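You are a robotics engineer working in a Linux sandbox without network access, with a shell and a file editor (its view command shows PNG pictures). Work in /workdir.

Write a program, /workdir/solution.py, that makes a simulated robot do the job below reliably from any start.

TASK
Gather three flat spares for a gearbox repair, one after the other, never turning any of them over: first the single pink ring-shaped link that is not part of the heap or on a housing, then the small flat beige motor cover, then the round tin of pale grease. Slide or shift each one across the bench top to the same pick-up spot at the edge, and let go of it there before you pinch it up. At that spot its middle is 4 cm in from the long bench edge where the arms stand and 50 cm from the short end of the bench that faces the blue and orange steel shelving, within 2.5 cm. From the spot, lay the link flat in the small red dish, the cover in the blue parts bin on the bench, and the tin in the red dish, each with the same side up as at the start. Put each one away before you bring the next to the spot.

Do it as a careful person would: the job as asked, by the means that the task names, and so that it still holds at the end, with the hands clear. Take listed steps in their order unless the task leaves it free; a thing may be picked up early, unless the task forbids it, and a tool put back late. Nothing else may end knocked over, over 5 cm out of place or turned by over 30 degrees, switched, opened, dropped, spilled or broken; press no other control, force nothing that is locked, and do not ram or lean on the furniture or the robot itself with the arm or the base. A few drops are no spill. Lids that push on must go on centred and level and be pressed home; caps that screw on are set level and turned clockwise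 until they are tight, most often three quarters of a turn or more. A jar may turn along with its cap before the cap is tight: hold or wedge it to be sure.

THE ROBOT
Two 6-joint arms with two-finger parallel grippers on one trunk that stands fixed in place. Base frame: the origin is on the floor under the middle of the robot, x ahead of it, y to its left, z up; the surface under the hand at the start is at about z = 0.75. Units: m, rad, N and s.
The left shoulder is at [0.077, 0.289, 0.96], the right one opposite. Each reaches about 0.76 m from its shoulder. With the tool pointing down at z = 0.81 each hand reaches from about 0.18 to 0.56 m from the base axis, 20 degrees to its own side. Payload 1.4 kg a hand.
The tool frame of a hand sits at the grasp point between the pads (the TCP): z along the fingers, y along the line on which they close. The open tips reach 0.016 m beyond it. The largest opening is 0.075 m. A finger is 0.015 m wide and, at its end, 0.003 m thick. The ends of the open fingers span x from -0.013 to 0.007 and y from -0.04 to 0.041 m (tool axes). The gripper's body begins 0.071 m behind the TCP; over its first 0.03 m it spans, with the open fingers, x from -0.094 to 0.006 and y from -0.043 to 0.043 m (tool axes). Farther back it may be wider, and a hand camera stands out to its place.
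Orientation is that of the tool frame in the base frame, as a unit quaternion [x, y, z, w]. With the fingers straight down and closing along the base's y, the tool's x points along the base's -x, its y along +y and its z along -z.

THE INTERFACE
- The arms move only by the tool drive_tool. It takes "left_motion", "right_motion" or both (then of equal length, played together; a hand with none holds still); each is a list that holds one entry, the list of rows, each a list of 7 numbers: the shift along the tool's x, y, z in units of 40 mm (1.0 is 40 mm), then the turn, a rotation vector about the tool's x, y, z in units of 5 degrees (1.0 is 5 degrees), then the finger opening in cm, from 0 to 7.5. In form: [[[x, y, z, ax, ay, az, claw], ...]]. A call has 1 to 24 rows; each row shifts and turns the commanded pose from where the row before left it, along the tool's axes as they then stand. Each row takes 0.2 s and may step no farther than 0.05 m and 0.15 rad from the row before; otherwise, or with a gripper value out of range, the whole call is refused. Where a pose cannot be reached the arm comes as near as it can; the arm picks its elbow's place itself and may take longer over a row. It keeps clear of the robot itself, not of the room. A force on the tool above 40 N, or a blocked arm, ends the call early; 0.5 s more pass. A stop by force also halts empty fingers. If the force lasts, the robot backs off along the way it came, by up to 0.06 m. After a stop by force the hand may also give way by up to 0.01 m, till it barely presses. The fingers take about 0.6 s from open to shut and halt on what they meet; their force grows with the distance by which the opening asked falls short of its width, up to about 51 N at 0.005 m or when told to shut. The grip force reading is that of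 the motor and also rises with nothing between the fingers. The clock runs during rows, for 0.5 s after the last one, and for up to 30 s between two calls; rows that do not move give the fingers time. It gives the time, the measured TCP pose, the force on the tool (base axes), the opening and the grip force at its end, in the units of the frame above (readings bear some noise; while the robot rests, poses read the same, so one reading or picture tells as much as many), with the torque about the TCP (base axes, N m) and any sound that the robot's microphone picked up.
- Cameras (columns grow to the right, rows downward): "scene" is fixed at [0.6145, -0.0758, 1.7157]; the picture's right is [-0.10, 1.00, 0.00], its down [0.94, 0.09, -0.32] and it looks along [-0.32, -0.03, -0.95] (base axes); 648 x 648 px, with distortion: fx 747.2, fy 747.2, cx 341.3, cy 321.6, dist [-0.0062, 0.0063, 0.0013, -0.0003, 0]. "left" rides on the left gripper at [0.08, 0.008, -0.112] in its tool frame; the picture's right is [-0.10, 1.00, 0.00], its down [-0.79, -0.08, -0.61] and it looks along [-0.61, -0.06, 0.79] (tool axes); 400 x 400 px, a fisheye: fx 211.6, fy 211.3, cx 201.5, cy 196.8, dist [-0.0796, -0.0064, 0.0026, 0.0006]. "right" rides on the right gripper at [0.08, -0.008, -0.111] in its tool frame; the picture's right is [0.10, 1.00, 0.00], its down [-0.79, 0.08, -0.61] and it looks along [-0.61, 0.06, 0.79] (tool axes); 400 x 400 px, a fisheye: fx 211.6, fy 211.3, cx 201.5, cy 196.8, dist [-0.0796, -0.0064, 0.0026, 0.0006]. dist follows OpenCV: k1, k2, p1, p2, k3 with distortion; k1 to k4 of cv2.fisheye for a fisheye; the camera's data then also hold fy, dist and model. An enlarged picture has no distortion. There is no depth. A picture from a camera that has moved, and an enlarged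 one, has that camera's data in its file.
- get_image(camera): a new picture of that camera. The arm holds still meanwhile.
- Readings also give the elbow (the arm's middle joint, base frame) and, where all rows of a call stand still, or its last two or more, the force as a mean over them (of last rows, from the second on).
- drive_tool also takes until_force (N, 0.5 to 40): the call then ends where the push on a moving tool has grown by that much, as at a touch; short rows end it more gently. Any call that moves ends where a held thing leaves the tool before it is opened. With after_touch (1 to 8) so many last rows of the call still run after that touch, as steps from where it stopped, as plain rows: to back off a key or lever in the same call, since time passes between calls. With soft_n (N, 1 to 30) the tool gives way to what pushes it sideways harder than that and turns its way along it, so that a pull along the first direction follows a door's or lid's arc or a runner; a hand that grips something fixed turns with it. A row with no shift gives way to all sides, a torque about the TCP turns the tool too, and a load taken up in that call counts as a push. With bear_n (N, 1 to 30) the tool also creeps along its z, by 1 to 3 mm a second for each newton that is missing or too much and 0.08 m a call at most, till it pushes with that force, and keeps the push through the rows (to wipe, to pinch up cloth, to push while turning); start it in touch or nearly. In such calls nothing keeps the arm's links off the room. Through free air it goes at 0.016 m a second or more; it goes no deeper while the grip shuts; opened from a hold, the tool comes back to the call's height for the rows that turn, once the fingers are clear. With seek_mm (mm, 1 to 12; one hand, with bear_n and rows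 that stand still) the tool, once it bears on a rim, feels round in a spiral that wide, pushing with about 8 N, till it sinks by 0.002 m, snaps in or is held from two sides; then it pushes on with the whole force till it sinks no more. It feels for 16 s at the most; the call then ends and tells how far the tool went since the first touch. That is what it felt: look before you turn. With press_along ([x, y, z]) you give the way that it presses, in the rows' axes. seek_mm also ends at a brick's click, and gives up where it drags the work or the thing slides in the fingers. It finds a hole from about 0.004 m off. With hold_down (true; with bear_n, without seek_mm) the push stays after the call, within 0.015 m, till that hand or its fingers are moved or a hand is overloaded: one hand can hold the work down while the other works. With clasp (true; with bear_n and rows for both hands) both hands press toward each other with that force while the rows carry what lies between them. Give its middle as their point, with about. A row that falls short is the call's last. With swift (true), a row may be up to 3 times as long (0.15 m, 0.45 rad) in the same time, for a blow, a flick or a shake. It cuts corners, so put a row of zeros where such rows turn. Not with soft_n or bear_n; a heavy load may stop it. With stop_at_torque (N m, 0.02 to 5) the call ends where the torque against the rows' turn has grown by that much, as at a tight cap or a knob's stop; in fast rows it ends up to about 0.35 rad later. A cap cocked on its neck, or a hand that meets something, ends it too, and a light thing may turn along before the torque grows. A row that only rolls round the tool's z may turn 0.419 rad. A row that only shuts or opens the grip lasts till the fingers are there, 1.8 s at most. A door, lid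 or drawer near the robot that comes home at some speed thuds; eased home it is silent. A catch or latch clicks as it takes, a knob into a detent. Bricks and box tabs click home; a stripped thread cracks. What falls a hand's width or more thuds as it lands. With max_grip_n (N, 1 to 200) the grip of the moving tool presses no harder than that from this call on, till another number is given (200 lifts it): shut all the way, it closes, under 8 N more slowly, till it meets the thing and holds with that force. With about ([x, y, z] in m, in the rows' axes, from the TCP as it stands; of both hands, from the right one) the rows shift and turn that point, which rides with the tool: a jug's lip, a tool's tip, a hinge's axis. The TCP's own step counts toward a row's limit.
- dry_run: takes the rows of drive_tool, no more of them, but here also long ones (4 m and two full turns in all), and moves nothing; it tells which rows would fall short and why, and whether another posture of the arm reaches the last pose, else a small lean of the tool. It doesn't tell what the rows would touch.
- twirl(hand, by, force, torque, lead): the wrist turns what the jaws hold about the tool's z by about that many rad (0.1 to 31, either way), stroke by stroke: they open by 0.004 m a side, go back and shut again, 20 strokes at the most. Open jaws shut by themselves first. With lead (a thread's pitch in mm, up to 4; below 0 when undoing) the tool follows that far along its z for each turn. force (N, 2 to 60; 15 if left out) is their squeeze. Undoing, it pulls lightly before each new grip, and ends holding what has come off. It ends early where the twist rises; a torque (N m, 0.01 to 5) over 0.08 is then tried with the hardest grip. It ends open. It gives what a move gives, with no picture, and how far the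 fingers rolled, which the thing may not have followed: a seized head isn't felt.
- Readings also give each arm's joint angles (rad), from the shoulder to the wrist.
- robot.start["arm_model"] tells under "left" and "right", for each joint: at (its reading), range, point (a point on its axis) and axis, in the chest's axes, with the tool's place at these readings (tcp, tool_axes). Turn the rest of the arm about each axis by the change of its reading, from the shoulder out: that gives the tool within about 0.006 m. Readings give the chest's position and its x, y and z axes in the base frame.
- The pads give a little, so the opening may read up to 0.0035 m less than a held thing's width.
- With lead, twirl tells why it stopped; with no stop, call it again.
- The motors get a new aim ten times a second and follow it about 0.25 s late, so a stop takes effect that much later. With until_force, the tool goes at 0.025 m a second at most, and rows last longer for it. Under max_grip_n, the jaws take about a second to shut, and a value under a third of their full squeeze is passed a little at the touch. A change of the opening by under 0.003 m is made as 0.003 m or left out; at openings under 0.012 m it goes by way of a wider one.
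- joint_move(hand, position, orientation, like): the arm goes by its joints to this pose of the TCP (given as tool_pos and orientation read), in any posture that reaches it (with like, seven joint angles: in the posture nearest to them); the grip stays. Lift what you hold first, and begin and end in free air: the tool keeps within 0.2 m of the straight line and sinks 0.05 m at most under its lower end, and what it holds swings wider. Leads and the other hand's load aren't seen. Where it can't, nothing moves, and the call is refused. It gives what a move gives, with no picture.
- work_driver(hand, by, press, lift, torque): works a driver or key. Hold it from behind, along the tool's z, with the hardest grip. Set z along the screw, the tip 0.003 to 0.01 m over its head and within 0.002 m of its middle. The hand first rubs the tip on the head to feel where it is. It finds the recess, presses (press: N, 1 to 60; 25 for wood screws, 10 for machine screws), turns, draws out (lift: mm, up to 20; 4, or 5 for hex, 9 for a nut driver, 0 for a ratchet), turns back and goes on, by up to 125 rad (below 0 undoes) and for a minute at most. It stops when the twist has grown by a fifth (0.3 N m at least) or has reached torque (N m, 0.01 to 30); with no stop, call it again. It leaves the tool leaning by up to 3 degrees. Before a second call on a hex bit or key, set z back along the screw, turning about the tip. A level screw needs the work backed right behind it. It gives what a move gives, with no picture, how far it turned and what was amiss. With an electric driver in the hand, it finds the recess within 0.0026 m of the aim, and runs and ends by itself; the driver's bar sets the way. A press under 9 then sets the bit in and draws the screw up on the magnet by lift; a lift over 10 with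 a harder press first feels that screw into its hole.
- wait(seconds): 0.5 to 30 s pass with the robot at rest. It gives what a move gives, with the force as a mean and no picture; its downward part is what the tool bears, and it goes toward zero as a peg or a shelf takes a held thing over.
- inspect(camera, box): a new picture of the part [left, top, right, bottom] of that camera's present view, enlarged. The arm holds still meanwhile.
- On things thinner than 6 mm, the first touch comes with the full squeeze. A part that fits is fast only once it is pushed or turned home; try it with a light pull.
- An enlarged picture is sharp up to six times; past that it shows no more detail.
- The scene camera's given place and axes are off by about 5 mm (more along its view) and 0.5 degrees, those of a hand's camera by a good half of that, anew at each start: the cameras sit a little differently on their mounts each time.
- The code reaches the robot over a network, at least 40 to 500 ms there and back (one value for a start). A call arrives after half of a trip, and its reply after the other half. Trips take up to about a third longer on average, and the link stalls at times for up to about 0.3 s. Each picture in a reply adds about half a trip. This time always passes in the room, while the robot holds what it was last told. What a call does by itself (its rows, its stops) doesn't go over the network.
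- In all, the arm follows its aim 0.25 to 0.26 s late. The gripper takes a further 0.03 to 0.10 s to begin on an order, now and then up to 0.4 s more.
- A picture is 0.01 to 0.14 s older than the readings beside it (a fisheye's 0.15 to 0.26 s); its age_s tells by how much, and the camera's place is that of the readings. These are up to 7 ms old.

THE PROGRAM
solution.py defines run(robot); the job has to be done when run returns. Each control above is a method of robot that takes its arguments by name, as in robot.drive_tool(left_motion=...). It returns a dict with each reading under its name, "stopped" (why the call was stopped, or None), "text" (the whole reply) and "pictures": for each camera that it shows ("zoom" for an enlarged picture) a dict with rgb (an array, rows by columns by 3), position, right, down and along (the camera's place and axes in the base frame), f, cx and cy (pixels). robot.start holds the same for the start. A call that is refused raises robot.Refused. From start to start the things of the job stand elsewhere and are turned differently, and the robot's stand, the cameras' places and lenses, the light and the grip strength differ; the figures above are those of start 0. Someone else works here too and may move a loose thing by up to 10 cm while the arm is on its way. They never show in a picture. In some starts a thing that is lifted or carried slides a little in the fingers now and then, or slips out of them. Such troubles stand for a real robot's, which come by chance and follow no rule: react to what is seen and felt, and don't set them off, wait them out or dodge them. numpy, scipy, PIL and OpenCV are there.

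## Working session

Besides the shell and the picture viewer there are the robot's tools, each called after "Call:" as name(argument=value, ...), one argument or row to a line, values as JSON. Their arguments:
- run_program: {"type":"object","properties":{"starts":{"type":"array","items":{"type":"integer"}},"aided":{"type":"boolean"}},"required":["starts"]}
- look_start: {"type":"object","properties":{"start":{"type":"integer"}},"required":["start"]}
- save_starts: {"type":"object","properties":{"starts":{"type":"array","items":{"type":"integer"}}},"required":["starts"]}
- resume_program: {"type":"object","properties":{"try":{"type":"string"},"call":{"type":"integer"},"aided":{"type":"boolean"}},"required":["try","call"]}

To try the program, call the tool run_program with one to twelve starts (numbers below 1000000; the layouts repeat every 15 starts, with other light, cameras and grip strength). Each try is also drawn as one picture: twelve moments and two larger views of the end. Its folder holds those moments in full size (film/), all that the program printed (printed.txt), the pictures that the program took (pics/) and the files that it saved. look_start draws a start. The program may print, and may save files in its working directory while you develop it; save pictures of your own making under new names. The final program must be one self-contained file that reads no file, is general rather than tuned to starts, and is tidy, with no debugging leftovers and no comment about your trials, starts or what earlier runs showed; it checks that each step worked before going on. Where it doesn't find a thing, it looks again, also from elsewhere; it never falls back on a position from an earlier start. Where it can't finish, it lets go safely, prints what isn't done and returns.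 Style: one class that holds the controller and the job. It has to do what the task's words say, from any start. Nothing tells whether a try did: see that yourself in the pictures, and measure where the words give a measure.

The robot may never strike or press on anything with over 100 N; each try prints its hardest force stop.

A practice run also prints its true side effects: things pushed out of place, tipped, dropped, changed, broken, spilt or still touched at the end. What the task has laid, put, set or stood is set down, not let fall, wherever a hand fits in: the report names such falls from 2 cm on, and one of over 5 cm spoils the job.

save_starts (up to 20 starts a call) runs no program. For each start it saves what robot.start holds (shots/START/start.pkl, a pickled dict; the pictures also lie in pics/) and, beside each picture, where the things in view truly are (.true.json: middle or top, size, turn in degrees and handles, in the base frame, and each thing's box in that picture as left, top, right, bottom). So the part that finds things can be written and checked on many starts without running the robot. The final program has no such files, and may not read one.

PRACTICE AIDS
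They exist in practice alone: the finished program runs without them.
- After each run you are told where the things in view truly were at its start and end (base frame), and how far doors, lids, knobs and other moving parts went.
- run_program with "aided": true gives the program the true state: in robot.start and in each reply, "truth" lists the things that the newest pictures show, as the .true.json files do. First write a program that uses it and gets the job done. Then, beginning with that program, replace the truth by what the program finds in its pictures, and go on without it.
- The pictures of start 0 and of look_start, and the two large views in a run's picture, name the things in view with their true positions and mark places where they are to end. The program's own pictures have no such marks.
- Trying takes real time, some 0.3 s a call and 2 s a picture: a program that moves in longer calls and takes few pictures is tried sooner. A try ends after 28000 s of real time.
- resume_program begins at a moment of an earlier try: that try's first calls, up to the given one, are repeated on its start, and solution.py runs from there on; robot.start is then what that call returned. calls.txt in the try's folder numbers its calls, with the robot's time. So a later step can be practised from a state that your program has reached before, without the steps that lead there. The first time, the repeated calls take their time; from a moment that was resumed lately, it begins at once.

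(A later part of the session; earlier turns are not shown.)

```bash
cd /workdir && ls && wc -l p1_geometry.py p2_vision.py p3_job.py dev_tail.py && cat p1_geometry.py
```

```text
build.sh
cases
cstat.py
dev_tail.py
dump_align.py
ed.py
err.pkl
exp_head.py
fitdims.py
kin.py
lib.py
old_solution_012.py
p1_geometry.py
p2_vision.py
p3_job.py
pic.py
pics
replay.py
runs
shots
solution.py
start0
t_align.py
t_align2.py
t_align3.py
t_bend.py
t_ch.py
t_e2.py
t_edge.py
t_err.py
t_plan.py
t_scene.py
t_share.py
t_tips.py
v0.py
v1.py
view
  285 p1_geometry.py
  357 p2_vision.py
  561 p3_job.py
   62 dev_tail.py
 1265 total
"""Gather a link, a motor cover and a grease tin by way of a pick-up spot at the bench edge.

The scene camera maps the bench. Each hand camera is fitted to that map, which tells where the
fingertips truly are. All positions are in the frame of that map.

A place (of a thing) is [x, y, z of its foot, yaw, side], where side is -1 for the mirror image.
A pose (of a hand) is [x, y, z of the fingertips, yaw, lean]. The hand's own axes are: toward the
heels of the wedge-shaped fingers, along the closing line, and up. A positive lean lifts the heels.
"""
import itertools
from types import SimpleNamespace

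import cv2
import numpy as np
from scipy import ndimage
from scipy.optimize import least_squares
from scipy.spatial.transform import Rotation

# The job
ORDER = (("link", "dish"), ("cover", "bin"), ("tin", "dish"))
SPOT_FROM_EDGE = 0.04
SPOT_FROM_END = 0.50
SPOT_TOLERANCE = 0.011
STEPS_PER_SPARE = 12

# The robot and its bench; the shelving stands off the bench's end on the robot's right
BENCH_Z = 0.75
TRAVEL_Z = BENCH_Z + 0.105
FLOOR_THICKNESS = 0.004
WALL_THICKNESS = 0.003
SIDES = {"left": 1, "right": -1}
PLATE_FRONT, PLATE_TOP = 0.17, 0.895
TIP_IN_TOOL = np.array([0.0015, 0.0, 0.016])
TIP_CORNER_IN_TOOL = np.array([0.0066, 0.0, 0.0157])
TIP_HALF_WIDTH, TIP_THICKNESS = 0.0055, 0.0035
HAND_TO_TOOL = np.diag([-1.0, 1.0, -1.0])
FULL_OPENING = 0.075
RELEASE_OPENING = 0.007
MAX_ROWS, MAX_SHIFT, MAX_TURN = 24, 0.045, 0.14
MAX_LAG = 0.016
FREE_LAG = np.array([0.007, 0.007, 0.006, 0.03, 0.03])

# Poses of the left hand; the right hand takes their mirror images
PARK_POSE = np.array([0.25, 0.45, 0.985, 0.0, 0.0])
LOOK_POSES = np.array([[0.29, 0.33, 0.93, 0.0, 0.0], [0.31, 0.18, 0.91, -0.3, 0.0],
                       [0.42, 0.14, 0.98, 0.0, 0.5], [0.40, 0.0, 0.91, -0.4, 0.3]])

# Planning
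LEANS = np.radians([-20, -10, 0, 6, 12, 17, 22, 28])
YAWS = np.radians(np.arange(-180, 180, 15))
SKEWS = np.radians([0, -11, 11, -22, 22])
HOVER = 0.035
CARRY_ROOM = 0.018
RISK_LIMIT = 9.0

# Seeing: the errors (shift, turn) of a hand's pose before and after calibration, and the overlap of a sure find
RAW_ERROR, FINE_ERROR = (0.02, 0.08), (0.006, 0.025)
SURE = 0.72


def rounded_box(length, width, radius, z, centre=(0.0, 0.0)):
    """Points round a level rectangle with rounded corners."""
    corners = []
    for quarter, sign in enumerate(((1, 1), (-1, 1), (-1, -1), (1, -1))):
        angle = (np.linspace(0, 1, 7) + quarter) * np.pi / 2
        middle = np.add(centre, np.multiply(sign, [length / 2 - radius, width / 2 - radius]))
        corners.append(middle + radius * np.c_[np.cos(angle), np.sin(angle)])
    flat = np.vstack(corners)
    return np.c_[flat, np.full(len(flat), z)]


def disc(radius, z, centre=(0.0, 0.0)):
    return rounded_box(2 * radius, 2 * radius, radius, z, centre)


# size, foot, radius and height give a thing's bulk; body holds the corners of its coloured part.
# A spare is pinched across its width, turned by twist, hold ahead of its middle, with the tips at tip_height.
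THINGS = {
    "dish": SimpleNamespace(
        size=(0.100, 0.070), foot=(0.086, 0.056), radius=0.007, height=0.025, hollow=True,
        body=np.vstack([rounded_box(0.0995, 0.0695, 0.006, 0.025), rounded_box(0.086, 0.056, 0.006, 0)])),
    "bin": SimpleNamespace(
        size=(0.200, 0.150), foot=(0.192, 0.142), radius=0.007, height=0.075, hollow=True,
        body=np.vstack([rounded_box(0.199, 0.149, 0.006, 0.075), rounded_box(0.191, 0.141, 0.006, 0)])),
    "link": SimpleNamespace(
        size=(0.030, 0.0166), foot=(0.030, 0.0166), radius=0.004, height=0.003, hollow=False,
        body=np.vstack([disc(0.0039, 0.0015, (-0.0109, 0.0044)), disc(0.0027, 0.0015, (0.0121, 0.0056)),
                        disc(0.0074, 0.0015, (0.0030, -0.0009)), disc(0.0074, 0.0015, (0.0052, 0.0007))]),
        twist=0.25, hold=0.004, tip_height=0.0, opening=0.028, grip=15, lean_cost=12.0),
    "cover": SimpleNamespace(
        size=(0.056, 0.036), foot=(0.056, 0.036), radius=0.004, height=0.012, hollow=False,
        body=np.vstack([rounded_box(0.052, 0.035, 0.002, z) for z in (0.0045, 0.012)]),
        twist=0.0, hold=0.0, tip_height=0.003, opening=0.052, grip=20, lean_cost=2.0),
    "tin": SimpleNamespace(
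        size=(0.042, 0.042), foot=(0.042, 0.042), radius=0.021, height=0.020, hollow=False,
        body=disc(0.020, 0.0194),
        twist=0.0, hold=0.0, tip_height=0.008, opening=0.056, grip=20, lean_cost=2.0),
}
DISH_FLOOR, DISH_MOUTH = rounded_box(0.086, 0.056, 0.006, 0.006), rounded_box(0.092, 0.062, 0.006, 0.025)


# ---------------------------------------------------------------- geometry

def wrap(angle):
    return (angle + np.pi) % (2 * np.pi) - np.pi


def heading(yaw):
    return np.stack([np.cos(yaw), np.sin(yaw)], axis=-1)


def distance(a, b):
    """The level distance between two points, places or poses."""
    return float(np.hypot(a[0] - b[0], a[1] - b[1]))


def at_height(pose, z):
    return np.r_[pose[:2], z, pose[3:]]


def raised(pose, by):
    return at_height(pose, pose[2] + by)


def put(points, place):
    """Points of a thing, from its own frame to the map."""
    cos, sin = heading(place[3])
    return (points * [1, place[4], 1]) @ np.array([[cos, sin, 0], [-sin, cos, 0], [0, 0, 1]]) + place[:3]


def hand_axes(poses):
    """The hand's axes as matrix columns, for one pose or many."""
    return Rotation.from_euler("ZY", np.asarray(poses)[..., 3:5] * [1, -1]).as_matrix()


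def hand_points(gap):
    """Points that outline the fingers, the gripper's body and its camera, in the hand's axes."""
    points = []
    for up in (0, 0.005, 0.010, 0.015, 0.021, 0.028, 0.036, 0.045, 0.055, 0.066, 0.082):
        heel = np.interp(up, (0, 0.045, 0.057, 0.066), (TIP_HALF_WIDTH, 0.048, 0.064, 0.096))
        thickness = np.interp(up, (0, 0.027, 0.066, 0.082), (0.003, 0.0075, 0.029, 0.034))
        for ahead in np.linspace(-TIP_HALF_WIDTH, heel, 2 + int(heel / 0.012)):
            for across in (gap / 2, gap / 2 + thickness):
                points += [(ahead, across, up), (ahead, -across, up)]
    points += itertools.product(np.linspace(-0.006, 0.096, 7), np.linspace(-0.047, 0.047, 7), (0.082,))
    points += itertools.product((-0.112, -0.094, -0.075), (-0.026, 0.026), (0.122, 0.145))
    return np.array(points)


def in_hand(pose, place):
    """A place as seen from the fingertips, in level axes that turn with the hand."""
    cos, sin = heading(pose[3])
    x, y, z = place[:3] - pose[:3]
    return np.array([x * cos + y * sin, y * cos - x * sin, z, place[3] - pose[3], place[4]])


def under_hand(pose, held):
    """The place of a held spare; the reverse of in_hand."""
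    return np.r_[put(held[None, :3], np.r_[pose[:4], 1])[0], pose[3] + held[3], held[4]]


def load_outline(poses, name, held):
    """For each pose, points that cover the foot of a held spare."""
    thing = THINGS[name]
    rim = rounded_box(*thing.size, thing.radius, 0)[::2]
    foot = np.vstack([rim, (rim + np.roll(rim, 1, axis=0)) / 2, rim[::2] / 2, np.zeros(3)])
    return poses[:, None, :3] + put(foot, held) @ hand_axes(poses * [1, 1, 1, 1, 0]).transpose(0, 2, 1)


def outline(poses, name, gap, held):
    """For each pose, points that outline the hand and the spare that it holds, if any."""
    points = poses[:, None, :3] + hand_points(gap) @ hand_axes(poses).transpose(0, 2, 1)
    return points if held is None else np.concatenate([points, load_outline(poses, name, held)], axis=1)


def box_distance(points, place, half_length, half_width, radius):
    """The level distance from a rounded rectangle at a place; below zero inside."""
    cos, sin = heading(place[3])
    x, y = points[..., 0] - place[0], points[..., 1] - place[1]
    along = np.abs(x * cos + y * sin) - half_length + radius
    across = np.abs(y * cos - x * sin) - half_width + radius
    return prism_distance(along, across) - radius


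def prism_distance(beside, above):
    return np.hypot(np.maximum(beside, 0), np.maximum(above, 0)) + np.minimum(np.maximum(beside, above), 0)


def lies_in(points, container, place):
    thing = THINGS[container]
    return box_distance(np.asarray(points), place, thing.size[0] / 2, thing.size[1] / 2, thing.radius) < 0


def room_for(poses, points, places):
    """For each pose, the distance of its points from the nearest thing or container wall; below zero within."""
    room = np.full(len(poses), 0.05)
    for name, place in places.items():
        thing = THINGS[name]
        near = np.linalg.norm(poses[:, :2] - place[:2], axis=1) < thing.size[0] + 0.1
        low = points[near][:, points[..., 2].min(axis=0) < place[2] + thing.height + 0.03]
        if low.size:
            up = low[..., 2] - place[2]
            inside = (lies_in(poses[near], name, place) & thing.hollow)[:, None]
            share = np.where(inside, np.clip(up / thing.height, 0, 1), 1)
            halves = [(foot + (top - foot) * share) / 2 for foot, top in zip(thing.foot, thing.size)]
            beside = box_distance(low, place, *halves, thing.radius)
            beside = np.where(inside, -beside - WALL_THICKNESS, beside)
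            room[near] = np.minimum(room[near], prism_distance(beside, up - thing.height).min(axis=1))
    return room


def has_moved(name, place, other, by):
    """Whether two places of a thing differ by more than a distance, at its middle or by a turn at its ends."""
    symmetry = {"link": 1, "tin": 0}.get(name, 2)
    turn = abs(wrap(symmetry * (place[3] - other[3]))) / max(symmetry, 1)
    return max(distance(place, other), turn * THINGS[name].size[0] / 2) > by


def pinch_pose(name, place, yaw, lean):
    """The hand's pose for pinching a spare that lies at a place."""
    thing = THINGS[name]
    z = place[2] + thing.tip_height + TIP_HALF_WIDTH * abs(np.sin(lean))
    return np.r_[place[:2] + thing.hold * heading(place[3]), z, yaw, lean]


def poses_over(points, yaws, lean, held):
    """The hand's poses, at each of the yaws, that bring the foot of a held spare to each of the points."""
    offsets = np.array([put(held[None, :3], np.array([0, 0, 0, yaw, 1]))[0] for yaw in yaws])
    tips = (np.atleast_2d(points)[:, None] - offsets).reshape(-1, 3)
    return np.c_[tips, np.resize(yaws, len(tips)), np.full(len(tips), lean)]


def between(start, end, step):
    """Evenly spaced poses after start, up to end; a turn counts as much as a shift at 0.12 m."""
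    change = end - start
    count = int(max(np.linalg.norm(change[:3]), 0.12 * np.linalg.norm(change[3:])) / step) + 1
    return start + np.outer(np.arange(1, count + 1) / count, change)


def shortfall(value, wanted, unit):
    """A cost that grows as a value falls short of what is wanted."""
    return (np.maximum(wanted - value, 0) / unit) ** 2


def aloft(poses):
    """Poses brought up to the height of travel, with the heels no lower than the tips."""
    return np.maximum(poses, [-np.inf, -np.inf, TRAVEL_Z, -np.inf, 0])


def arm_shape(model, chest):
    """The lengths and the wrist's limit that decide an arm's reach, from its joint model."""
    points, axes = np.array(model["point"]), np.array(model["axis"])
    wrist = points[6] + axes[6] * ((points[5] - points[6]) @ axes[6])
    links = np.array([points[3] - points[1], points[4] - points[3], wrist - points[4]])
    lengths = np.linalg.norm(links, axis=1)
    return SimpleNamespace(
        base=points[0, :2] + chest[:2],
        shoulder=(distance(points[1], points[0]), points[1, 2] + chest[2]),
        lengths=lengths,
        wrist=HAND_TO_TOOL @ (np.array(model["tool_axes"]) @ (wrist - model["tcp"]) - TIP_IN_TOOL),
        max_bend=np.arccos(links[1] @ links[2] / lengths[1:].prod()) + model["range"][4][1] - model["at"][4])


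def posture(arm, poses):
    """For each pose: the share of its full length to which an arm stretches, and its wrist's bend and roll."""
    shape, axes = arm.shape, arm.turn.T @ hand_axes(poses)
    upper, fore, last = shape.lengths
    wrist = poses[:, :3] - arm.shift + axes @ shape.wrist
    outward = wrist[:, :2] - shape.base
    radius = np.linalg.norm(outward, axis=1)
    tilt = np.arctan2((axes[:, :2, 2] * outward).sum(axis=1) / radius, axes[:, 2, 2])
    out, up = radius + last * np.sin(tilt) - shape.shoulder[0], wrist[:, 2] + last * np.cos(tilt) - shape.shoulder[1]
    span = np.hypot(out, up)
    dip = np.arccos(np.minimum((fore ** 2 + span ** 2 - upper ** 2) / (2 * fore * span), 1)) - np.arctan2(up, out)
    yaws = poses[:, 3] - np.arctan2(arm.turn[1, 0], arm.turn[0, 0])
    return span / (upper + fore), np.pi / 2 + tilt - dip, yaws - np.arctan2(outward[:, 1], outward[:, 0])


def strain(arm, poses, rise):
    """For each pose, a cost for coming near the arm's limits: there, after a plumb rise, or aloft."""
    stretch, _, roll = posture(arm, poses)
    bend = posture(arm, poses + [0, 0, rise, 0, 0])[1]
    return (shortfall(1 - stretch, 0.07, 0.02) + shortfall(1 - posture(arm, aloft(poses))[0], 0.04, 0.015)
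            + shortfall(arm.shape.max_bend - bend, 0.13, 0.025)
            + shortfall(-np.abs(roll), -np.radians(92), np.radians(7)))
```

```bash
cd /workdir && cat p2_vision.py
```

```text
# ---------------------------------------------------------------- pictures

def make_view(picture):
    """A picture with its lens, its pose and its colours measured against the bench top's."""
    view = SimpleNamespace(
        position=np.array(picture["position"], float),
        axes=Rotation.from_matrix(np.column_stack([picture[k] for k in ("right", "down", "along")])).as_matrix(),
        focal=np.array([picture["f"], picture.get("fy", picture["f"])], float),
        centre=np.array([picture["cx"], picture["cy"]], float) - 0.5,
        fisheye=picture.get("model") == "fisheye",
        dist=np.array(picture.get("dist", np.zeros(5)), float))
    colour = np.log(np.asarray(picture["rgb"], np.float32) + 4)
    colour -= bench_colour(view, colour)
    view.red, view.blue = colour[..., 0] - colour[..., 1], colour[..., 2] - colour[..., 1]
    view.light, view.white = np.exp(colour.max(axis=2)), np.exp(colour.min(axis=2))
    view.tint = np.hypot(view.red, view.blue)
    view.dark = (view.tint < 0.22) & (view.light < 0.42)
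    return view


def bench_colour(view, colour):
    """The typical logarithmic colour of the well-lit bench top in a picture."""
    rows, columns = np.mgrid[2:colour.shape[0]:5, 2:colour.shape[1]:5].reshape(2, -1)
    hits = on_level(view, np.c_[columns, rows], BENCH_Z)
    near = (hits[:, 0] > 0.2) & (hits[:, 0] < 0.75) & (np.abs(hits[:, 1]) < 0.5)
    samples = colour[rows, columns][near if near.sum() > 100 else slice(None)]
    white = np.zeros(3, np.float32)
    for spread in (0.38, 0.12):
        plain = samples[np.ptp(samples - white, axis=1) < spread]
        if len(plain) < 20:
            break
        white = np.median(plain[plain[:, 1] >= np.percentile(plain[:, 1], 60)], axis=0)
    return white


def project(view, points):
    """The pixels at which points of the map appear."""
    local = (np.atleast_2d(points) - view.position) @ view.axes
    if view.fisheye:
        radius = np.hypot(local[:, 0], local[:, 1]) + 1e-12
        angle = np.arctan2(radius, local[:, 2])
        bent = angle * np.polyval([*view.dist[::-1], 1], angle ** 2)
        flat = local[:, :2] * (bent / radius)[:, None]
    else:
        flat = cv2.projectPoints(local, np.zeros(3), np.zeros(3), np.eye(3), view.dist)[0][:, 0]
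    return flat * view.focal + view.centre


def rays(view, pixels):
    """Unit directions in the map through pixels."""
    if len(pixels) == 0:
        return np.zeros((0, 3))
    flat = (np.asarray(pixels, float) - view.centre) / view.focal
    if view.fisheye:
        angle = bent = np.hypot(flat[:, 0], flat[:, 1]) + 1e-12
        for _ in range(12):
            angle = bent / np.polyval([*view.dist[::-1], 1], np.minimum(angle, 1.6) ** 2)
        local = np.c_[flat * (np.sin(angle) / bent)[:, None], np.cos(angle)]
    else:
        local = np.c_[cv2.undistortPoints(flat[:, None], np.eye(3), view.dist)[:, 0], np.ones(len(flat))]
    return local / np.linalg.norm(local, axis=1, keepdims=True) @ view.axes.T


def on_level(view, pixels, z):
    """Where the rays through pixels meet a level; far off for those that do not."""
    directions = rays(view, pixels)
    return view.position + directions * ((z - view.position[2]) / np.minimum(directions[:, 2], -1e-3))[:, None]


def move_view(view, pivot, shift, turn):
    view.position, view.axes = pivot + shift + turn @ (view.position - pivot), turn @ view.axes


def box_round(view, point, half):
    """The square part of a picture that shows what lies within a distance of a point."""
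    limits = np.array(view.light.shape[::-1]) - 1
    reach = min(half * view.focal[0] / np.linalg.norm(point - view.position), limits.min() / 2)
    middle = np.clip(project(view, point)[0], reach, limits - reach)
    return [int(value) for value in (*(middle - reach), *(middle + reach))]


def sample(image, pixels, beyond):
    return ndimage.map_coordinates(image, [pixels[:, 1], pixels[:, 0]], order=1, cval=beyond, output=float)


def hull_of(corners, eye):
    """Those corners of a convex body that make its outline as seen from above, in order."""
    offsets = corners - eye
    return corners[cv2.convexHull(np.float32(offsets[:, :2] / offsets[:, 2:]), returnPoints=False)[:, 0]]


def miss_angles(corners, eye, directions):
    """By what angle each ray passes a convex body; below zero where it hits."""
    offsets = hull_of(corners, eye) - eye
    normals = np.cross(offsets, np.roll(offsets, 1, axis=0))
    lengths = np.linalg.norm(normals, axis=1)
    normals = normals[lengths > 1e-9] / lengths[lengths > 1e-9, None]
    normals *= -np.sign(normals @ offsets.mean(axis=0))[:, None]
    return (directions @ normals.T).max(axis=1)


def contour_of(view, body, place):
    """Pixels round a convex body at a place, also beyond the picture."""
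    hull = hull_of(put(body, place), view.position)
    border = np.linspace(hull, np.roll(hull, -1, axis=0), 4, endpoint=False, axis=1).reshape(-1, 3)
    return np.float32(np.clip(project(view, border), -2000, 2000))


def mask_of(view, contour):
    return cv2.fillPoly(np.zeros(view.light.shape, np.uint8), [np.int32(np.round(contour * 16))], 1, shift=4) > 0


def silhouette(view, body, place):
    return mask_of(view, contour_of(view, body, place))


def colour_match(view, name, places):
    """An image that exceeds 1 where a pixel has the thing's colour."""
    red, blue = view.red, view.blue
    if name == "bin":
        return np.where(blue > 0.1, blue - red, 0) / 0.4
    if name in ("dish", "link"):
        redness = np.where(blue > -0.5 * red - 0.05, red, 0)
        if name == "dish":
            return redness / 0.33
        match = redness / 0.18
        if "dish" in places:
            match[ndimage.binary_dilation(silhouette(view, THINGS["dish"].body, places["dish"]), np.ones((3, 3)))] = 0
            floor = silhouette(view, DISH_FLOOR, places["dish"]) & silhouette(view, DISH_MOUTH, places["dish"])
            floor &= red > 0.5
            if floor.any():
                match[floor] = (cv2.GaussianBlur(blue, (0, 0), 0.6)[floor] - np.median(blue[floor])) / 0.055
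        return match
    yellowness = np.where((blue < 0.03 - red) & (view.light > 0.3), red - blue, 0)
    if name == "cover":
        return yellowness / 0.27
    deep = cv2.dilate(cv2.erode(np.uint8(yellowness > 0.38), np.ones((3, 3))), np.ones((9, 9))) > 0
    return np.where(deep | (view.light < 0.6), 0, yellowness) / 0.12


def colour_blobs(view, name, places):
    """The patches of a thing's colour: each one's mask, and the part of its border that is in plain sight."""
    match = np.float32(colour_match(view, name, places))
    labels, _ = ndimage.label(match > 1, np.ones((3, 3)))
    unclear = cv2.dilate(np.uint8(view.dark), np.ones((5, 5)), borderType=cv2.BORDER_CONSTANT, borderValue=1)
    for label, (rows, columns) in enumerate(ndimage.find_objects(labels), 1):
        if np.count_nonzero(labels[rows, columns] == label) < 20:
            continue
        window = np.s_[max(rows.start - 2, 0):rows.stop + 2, max(columns.start - 2, 0):columns.stop + 2]
        own = np.where(np.isin(labels[window], (0, label)), np.minimum(match[window], 2), 0)
        fine = cv2.resize(np.float32(own), None, fx=4, fy=4, interpolation=cv2.INTER_LINEAR) > 1
        contours = cv2.findContours(np.uint8(fine), cv2.RETR_EXTERNAL, cv2.CHAIN_APPROX_NONE)[0]
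        if not contours:
            continue
        contour = max(contours, key=len)
        if name == "link":
            contour = cv2.convexHull(contour)
        border = (contour[:, 0] + 0.5) / 4 - 0.5 + [window[1].start, window[0].start]
        mask = mask_of(view, border)
        plain = border[sample(unclear, border, 1) < 0.5]
        if len(plain) >= 6:
            yield SimpleNamespace(mask=mask, border=border, plain=plain[::1 + len(plain) // 80],
                                  solidity=np.mean(match[mask] > 1))


def fit_place(view, name, guess, pixels):
    """The place near a guess at which a thing's outline runs through the pixels, and the misfit in pixels."""
    directions = rays(view, pixels)

    def place_for(change):
        return guess + [change[0], change[1], 0, change[2], 0]

    def misfit(change):
        angles = miss_angles(put(THINGS[name].body, place_for(change)), view.position, directions)
        return np.r_[angles * view.focal[0], change * [30, 30, 1]]

    fit = least_squares(misfit, np.zeros(3), loss="soft_l1", x_scale=[0.005, 0.005, 0.2], max_nfev=25)
    return place_for(fit.x * [1, 1, name != "tin"]), float(np.mean(np.abs(fit.fun[:-3])))


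def overlap(view, name, place, blob):
    """How well a blob and a thing at a place cover each other, from 0 to 1, leaving out what is hidden."""
    expected = silhouette(view, THINGS[name].body, place)
    seen = np.count_nonzero(expected & blob.mask)
    if seen < 0.4 * np.count_nonzero(expected):
        return 0.0
    return seen / np.count_nonzero(blob.mask | (expected & ~view.dark))


def container_at(point, places):
    """The name of the container that a point lies in, or None."""
    return next((name for name, place in places.items() if THINGS[name].hollow and lies_in(point, name, place)), None)


def find(view, name, places):
    """The blobs near the robot that may be a thing, each with the place that fits it best.

    overlap tells how well they cover each other, and share how much of the thing would be in sight there.
    """
    thing = THINGS[name]
    for blob in colour_blobs(view, name, places):
        flat = on_level(view, blob.border, BENCH_Z + thing.height)
        middle, sides, angle = cv2.minAreaRect(np.float32(flat[:, :2]))
        if not (0.15 < middle[0] < 0.8 and abs(middle[1]) < 0.5 and 0.6 < max(sides) / thing.size[0] < 1.7):
            continue
        if name == "link" and blob.solidity > 0.92:
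            continue
        yaw = np.radians(angle + 90 * (sides[0] < sides[1]))
        turns = {"link": (0, np.pi), "tin": (0,)}.get(name, (0, np.pi / 2))
        z = BENCH_Z + FLOOR_THICKNESS * bool(not thing.hollow and container_at(middle, places))
        fits = [fit_place(view, name, np.array([*middle, z, yaw + turn, side]), blob.plain)
                for turn in turns for side in ((1, -1) if name == "link" else (1,))]
        blob.place = min(fits, key=lambda fit: fit[1])[0]
        blob.overlap = overlap(view, name, blob.place, blob)
        contour = contour_of(view, thing.body, blob.place)
        blob.share = np.count_nonzero(mask_of(view, contour) & ~view.dark) / cv2.contourArea(contour)
        yield blob


def trace_edge(view, starts, way):
    """Pixels at which the bench top ends, going from each start along a way."""
    shares = np.linspace(0, 1, int(np.linalg.norm(way) / 0.0005))
    pixels = []
    for start in starts:
        path = project(view, np.c_[start + np.outer(shares, way), np.full(len(shares), BENCH_Z)])
        run = np.r_[0, np.cumsum(np.linalg.norm(np.diff(path, axis=0), axis=1))]
        path = np.stack([np.interp(np.arange(0, run[-1], 0.5), run, axis) for axis in path.T], axis=1)
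        if len(path) < 40:
            continue
        white = np.where(sample(view.tint, path, 1) < 0.3, sample(view.white, path, np.nan), np.nan)
        windows = np.lib.stride_tricks.sliding_window_view(white, 24)
        inner, outer = windows[:, :8].min(axis=1), windows[:, 13:].max(axis=1)
        drops = np.nonzero((inner > 0.6) & (outer < 0.84 * inner) & np.isfinite(windows).all(axis=1))[0]
        if len(drops):
            fall = windows[drops[0], 6:18]
            half = (fall[0] + fall.min()) / 2
            step = int(np.argmax(fall < half))
            past = (half - fall[step]) / max(fall[step - 1] - fall[step], 1e-6)
            index = drops[0] + 6 + step
            pixels.append(path[index] + past * (path[index - 1] - path[index]))
    return np.reshape(pixels, (-1, 2))


def in_line(along, across, max_slope, band):
    """The mask of the points on the straight line that most of them keep to; empty if these are few."""
    best = np.zeros(len(along), bool)
    for i, j in itertools.combinations(range(0, len(along), 1 + len(along) // 60), 2):
        if abs(along[j] - along[i]) > 0.04:
            slope = (across[j] - across[i]) / (along[j] - along[i])
            close = np.abs(across - across[i] - slope * (along - along[i])) < band
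            if abs(slope) < max_slope and close.sum() > best.sum():
                best = close
    return best & (best.sum() >= 8)


def long_edge_pixels(view, edge=None):
    """Pixels on the straight bench edge at which the arms stand; near that edge, once it is known."""
    pixels = trace_edge(view, [(0.42, y) for y in np.arange(-0.46, 0.5, 0.012)], np.array([-0.28, 0]))
    pixels = pixels[np.abs(on_level(view, pixels, PLATE_TOP)[:, 0] - PLATE_FRONT) > 0.012]
    if edge is not None:
        pixels = pixels[np.abs((on_level(view, pixels, BENCH_Z) - edge[0])[:, :2] @ edge_axes(edge)[0]) < 0.02]
    points = on_level(view, pixels, BENCH_Z)
    return pixels[in_line(points[:, 1], points[:, 0], 0.2, 0.003)]


def find_long_edge(views):
    """Two points of the bench edge at which the arms stand, or None."""
    points = np.vstack([on_level(view, long_edge_pixels(view), BENCH_Z) for view in views])
    points = points[in_line(points[:, 1], points[:, 0], 0.1, 0.004)]
    if len(points) < 40:
        return None
    line = np.polyfit(points[:, 1], points[:, 0], 1)
    return np.array([[np.polyval(line, y), y, BENCH_Z] for y in (-0.3, 0.3)])


def edge_axes(edge):
    """Unit directions into the bench and along its long edge, to the left."""
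    along = (edge[1] - edge[0])[:2] / distance(edge[1], edge[0])
    return np.array([along[1], -along[0]]), along


def find_corner(views, edge):
    """Where the long edge meets the short end on the robot's right, or None."""
    inward, along = edge_axes(edge)
    starts = [edge[0, :2] + inset * inward for inset in np.arange(0.02, 0.25, 0.008)]
    points = np.vstack([on_level(view, trace_edge(view, starts, -0.45 * along), BENCH_Z) for view in views])
    offsets = points[:, :2] - edge[0, :2]
    offsets = offsets[in_line(offsets @ inward, offsets @ along, 0.05, 0.006)]
    if len(offsets) < 18:
        return None
    return edge[0, :2] + along * np.mean(offsets @ along)


def borders_like(view, name, places):
    """The rays through the plain border of each blob that has about the colour and the size of a thing."""
    area = np.count_nonzero(silhouette(view, THINGS[name].body, places[name]))
    return [rays(view, blob.plain) for blob in colour_blobs(view, name, places)
            if 0.15 * area < np.count_nonzero(blob.mask) < 2.2 * area]


def fit_camera(view, pivot, places, edge, spread):
    """The shift and the turn about a pivot that make a view agree with the map, and the landmarks that agree.

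    spread is the shift and the turn to be expected. Landmarks are matched anew as the fit gets finer.
    """
    bodies = {name: put(THINGS[name].body, place) for name, place in places.items()}
    sights = {name: borders_like(view, name, places) for name in places}
    if edge is not None and len(pixels := long_edge_pixels(view, edge)):
        sights["edge"] = [rays(view, pixels)]

    def misses(change, name, directions):
        turn = Rotation.from_rotvec(change[3:]).as_matrix()
        eye = pivot + change[:3] + turn @ (view.position - pivot)
        if name in bodies:
            return miss_angles(bodies[name], eye, directions @ turn.T) * view.focal[0]
        normal = np.cross(*(edge - eye))
        return directions @ turn.T @ normal / np.linalg.norm(normal) * view.focal[0]

    def misfit(change, matches, scale):
        every = [misses(change, *match) / scale for match in matches.items()]
        damped = [np.sign(miss) * np.sqrt(np.log1p(miss ** 2) * 24 / max(len(miss), 30)) for miss in every]
        return np.concatenate([*damped, change / np.repeat(spread, 3)])

    change = np.zeros(6)
    for gate, scale in ((32, 8), (9, 3), (3, 1.2), (1, 0.7)):
        matches = {}
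        for name, borders in sights.items():
            offsets = [np.percentile(np.abs(misses(change, name, border)), 35) for border in borders]
            if min(offsets, default=gate) < gate:
                matches[name] = borders[np.argmin(offsets)]
        steps = np.repeat([0.005, 0.03], 3)
        change = least_squares(misfit, change, args=(matches, scale), x_scale=steps, max_nfev=20).x
    return change[:3], Rotation.from_rotvec(change[3:]).as_matrix(), list(matches)


def camera_from_fingertips(view, tool_axes, gap):
    """The hand camera's position in its tool frame, from the two fingertips in its picture, or None."""
    labels, _ = ndimage.label(cv2.morphologyEx(np.uint8(view.dark), cv2.MORPH_OPEN, np.ones((3, 3))))
    rows, columns = np.nonzero(np.isin(labels, labels[-1][labels[-1] > 0]))
    if len(rows) < 100:
        return None
    directions = rays(view, np.c_[columns, rows]) @ tool_axes
    pitch = np.arctan2(directions[:, 0], directions[:, 2])
    across = directions[:, 1] / np.hypot(directions[:, 0], directions[:, 2])
    tips = []
    for finger in (across < 0, across > 0):
        if finger.sum() < 50:
            return None
        end = finger & (pitch > pitch[finger].max() - 0.006)
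        tips.append((pitch[finger].max(), across[end].mean()))
    (pitch_a, across_a), (pitch_b, across_b) = tips
    if abs(pitch_a - pitch_b) > 0.015:
        return None
    reach, pitch = (gap + TIP_THICKNESS) / (across_b - across_a), (pitch_a + pitch_b) / 2
    return TIP_CORNER_IN_TOOL - reach * np.array([np.sin(pitch), (across_a + across_b) / 2, np.cos(pitch)])
```

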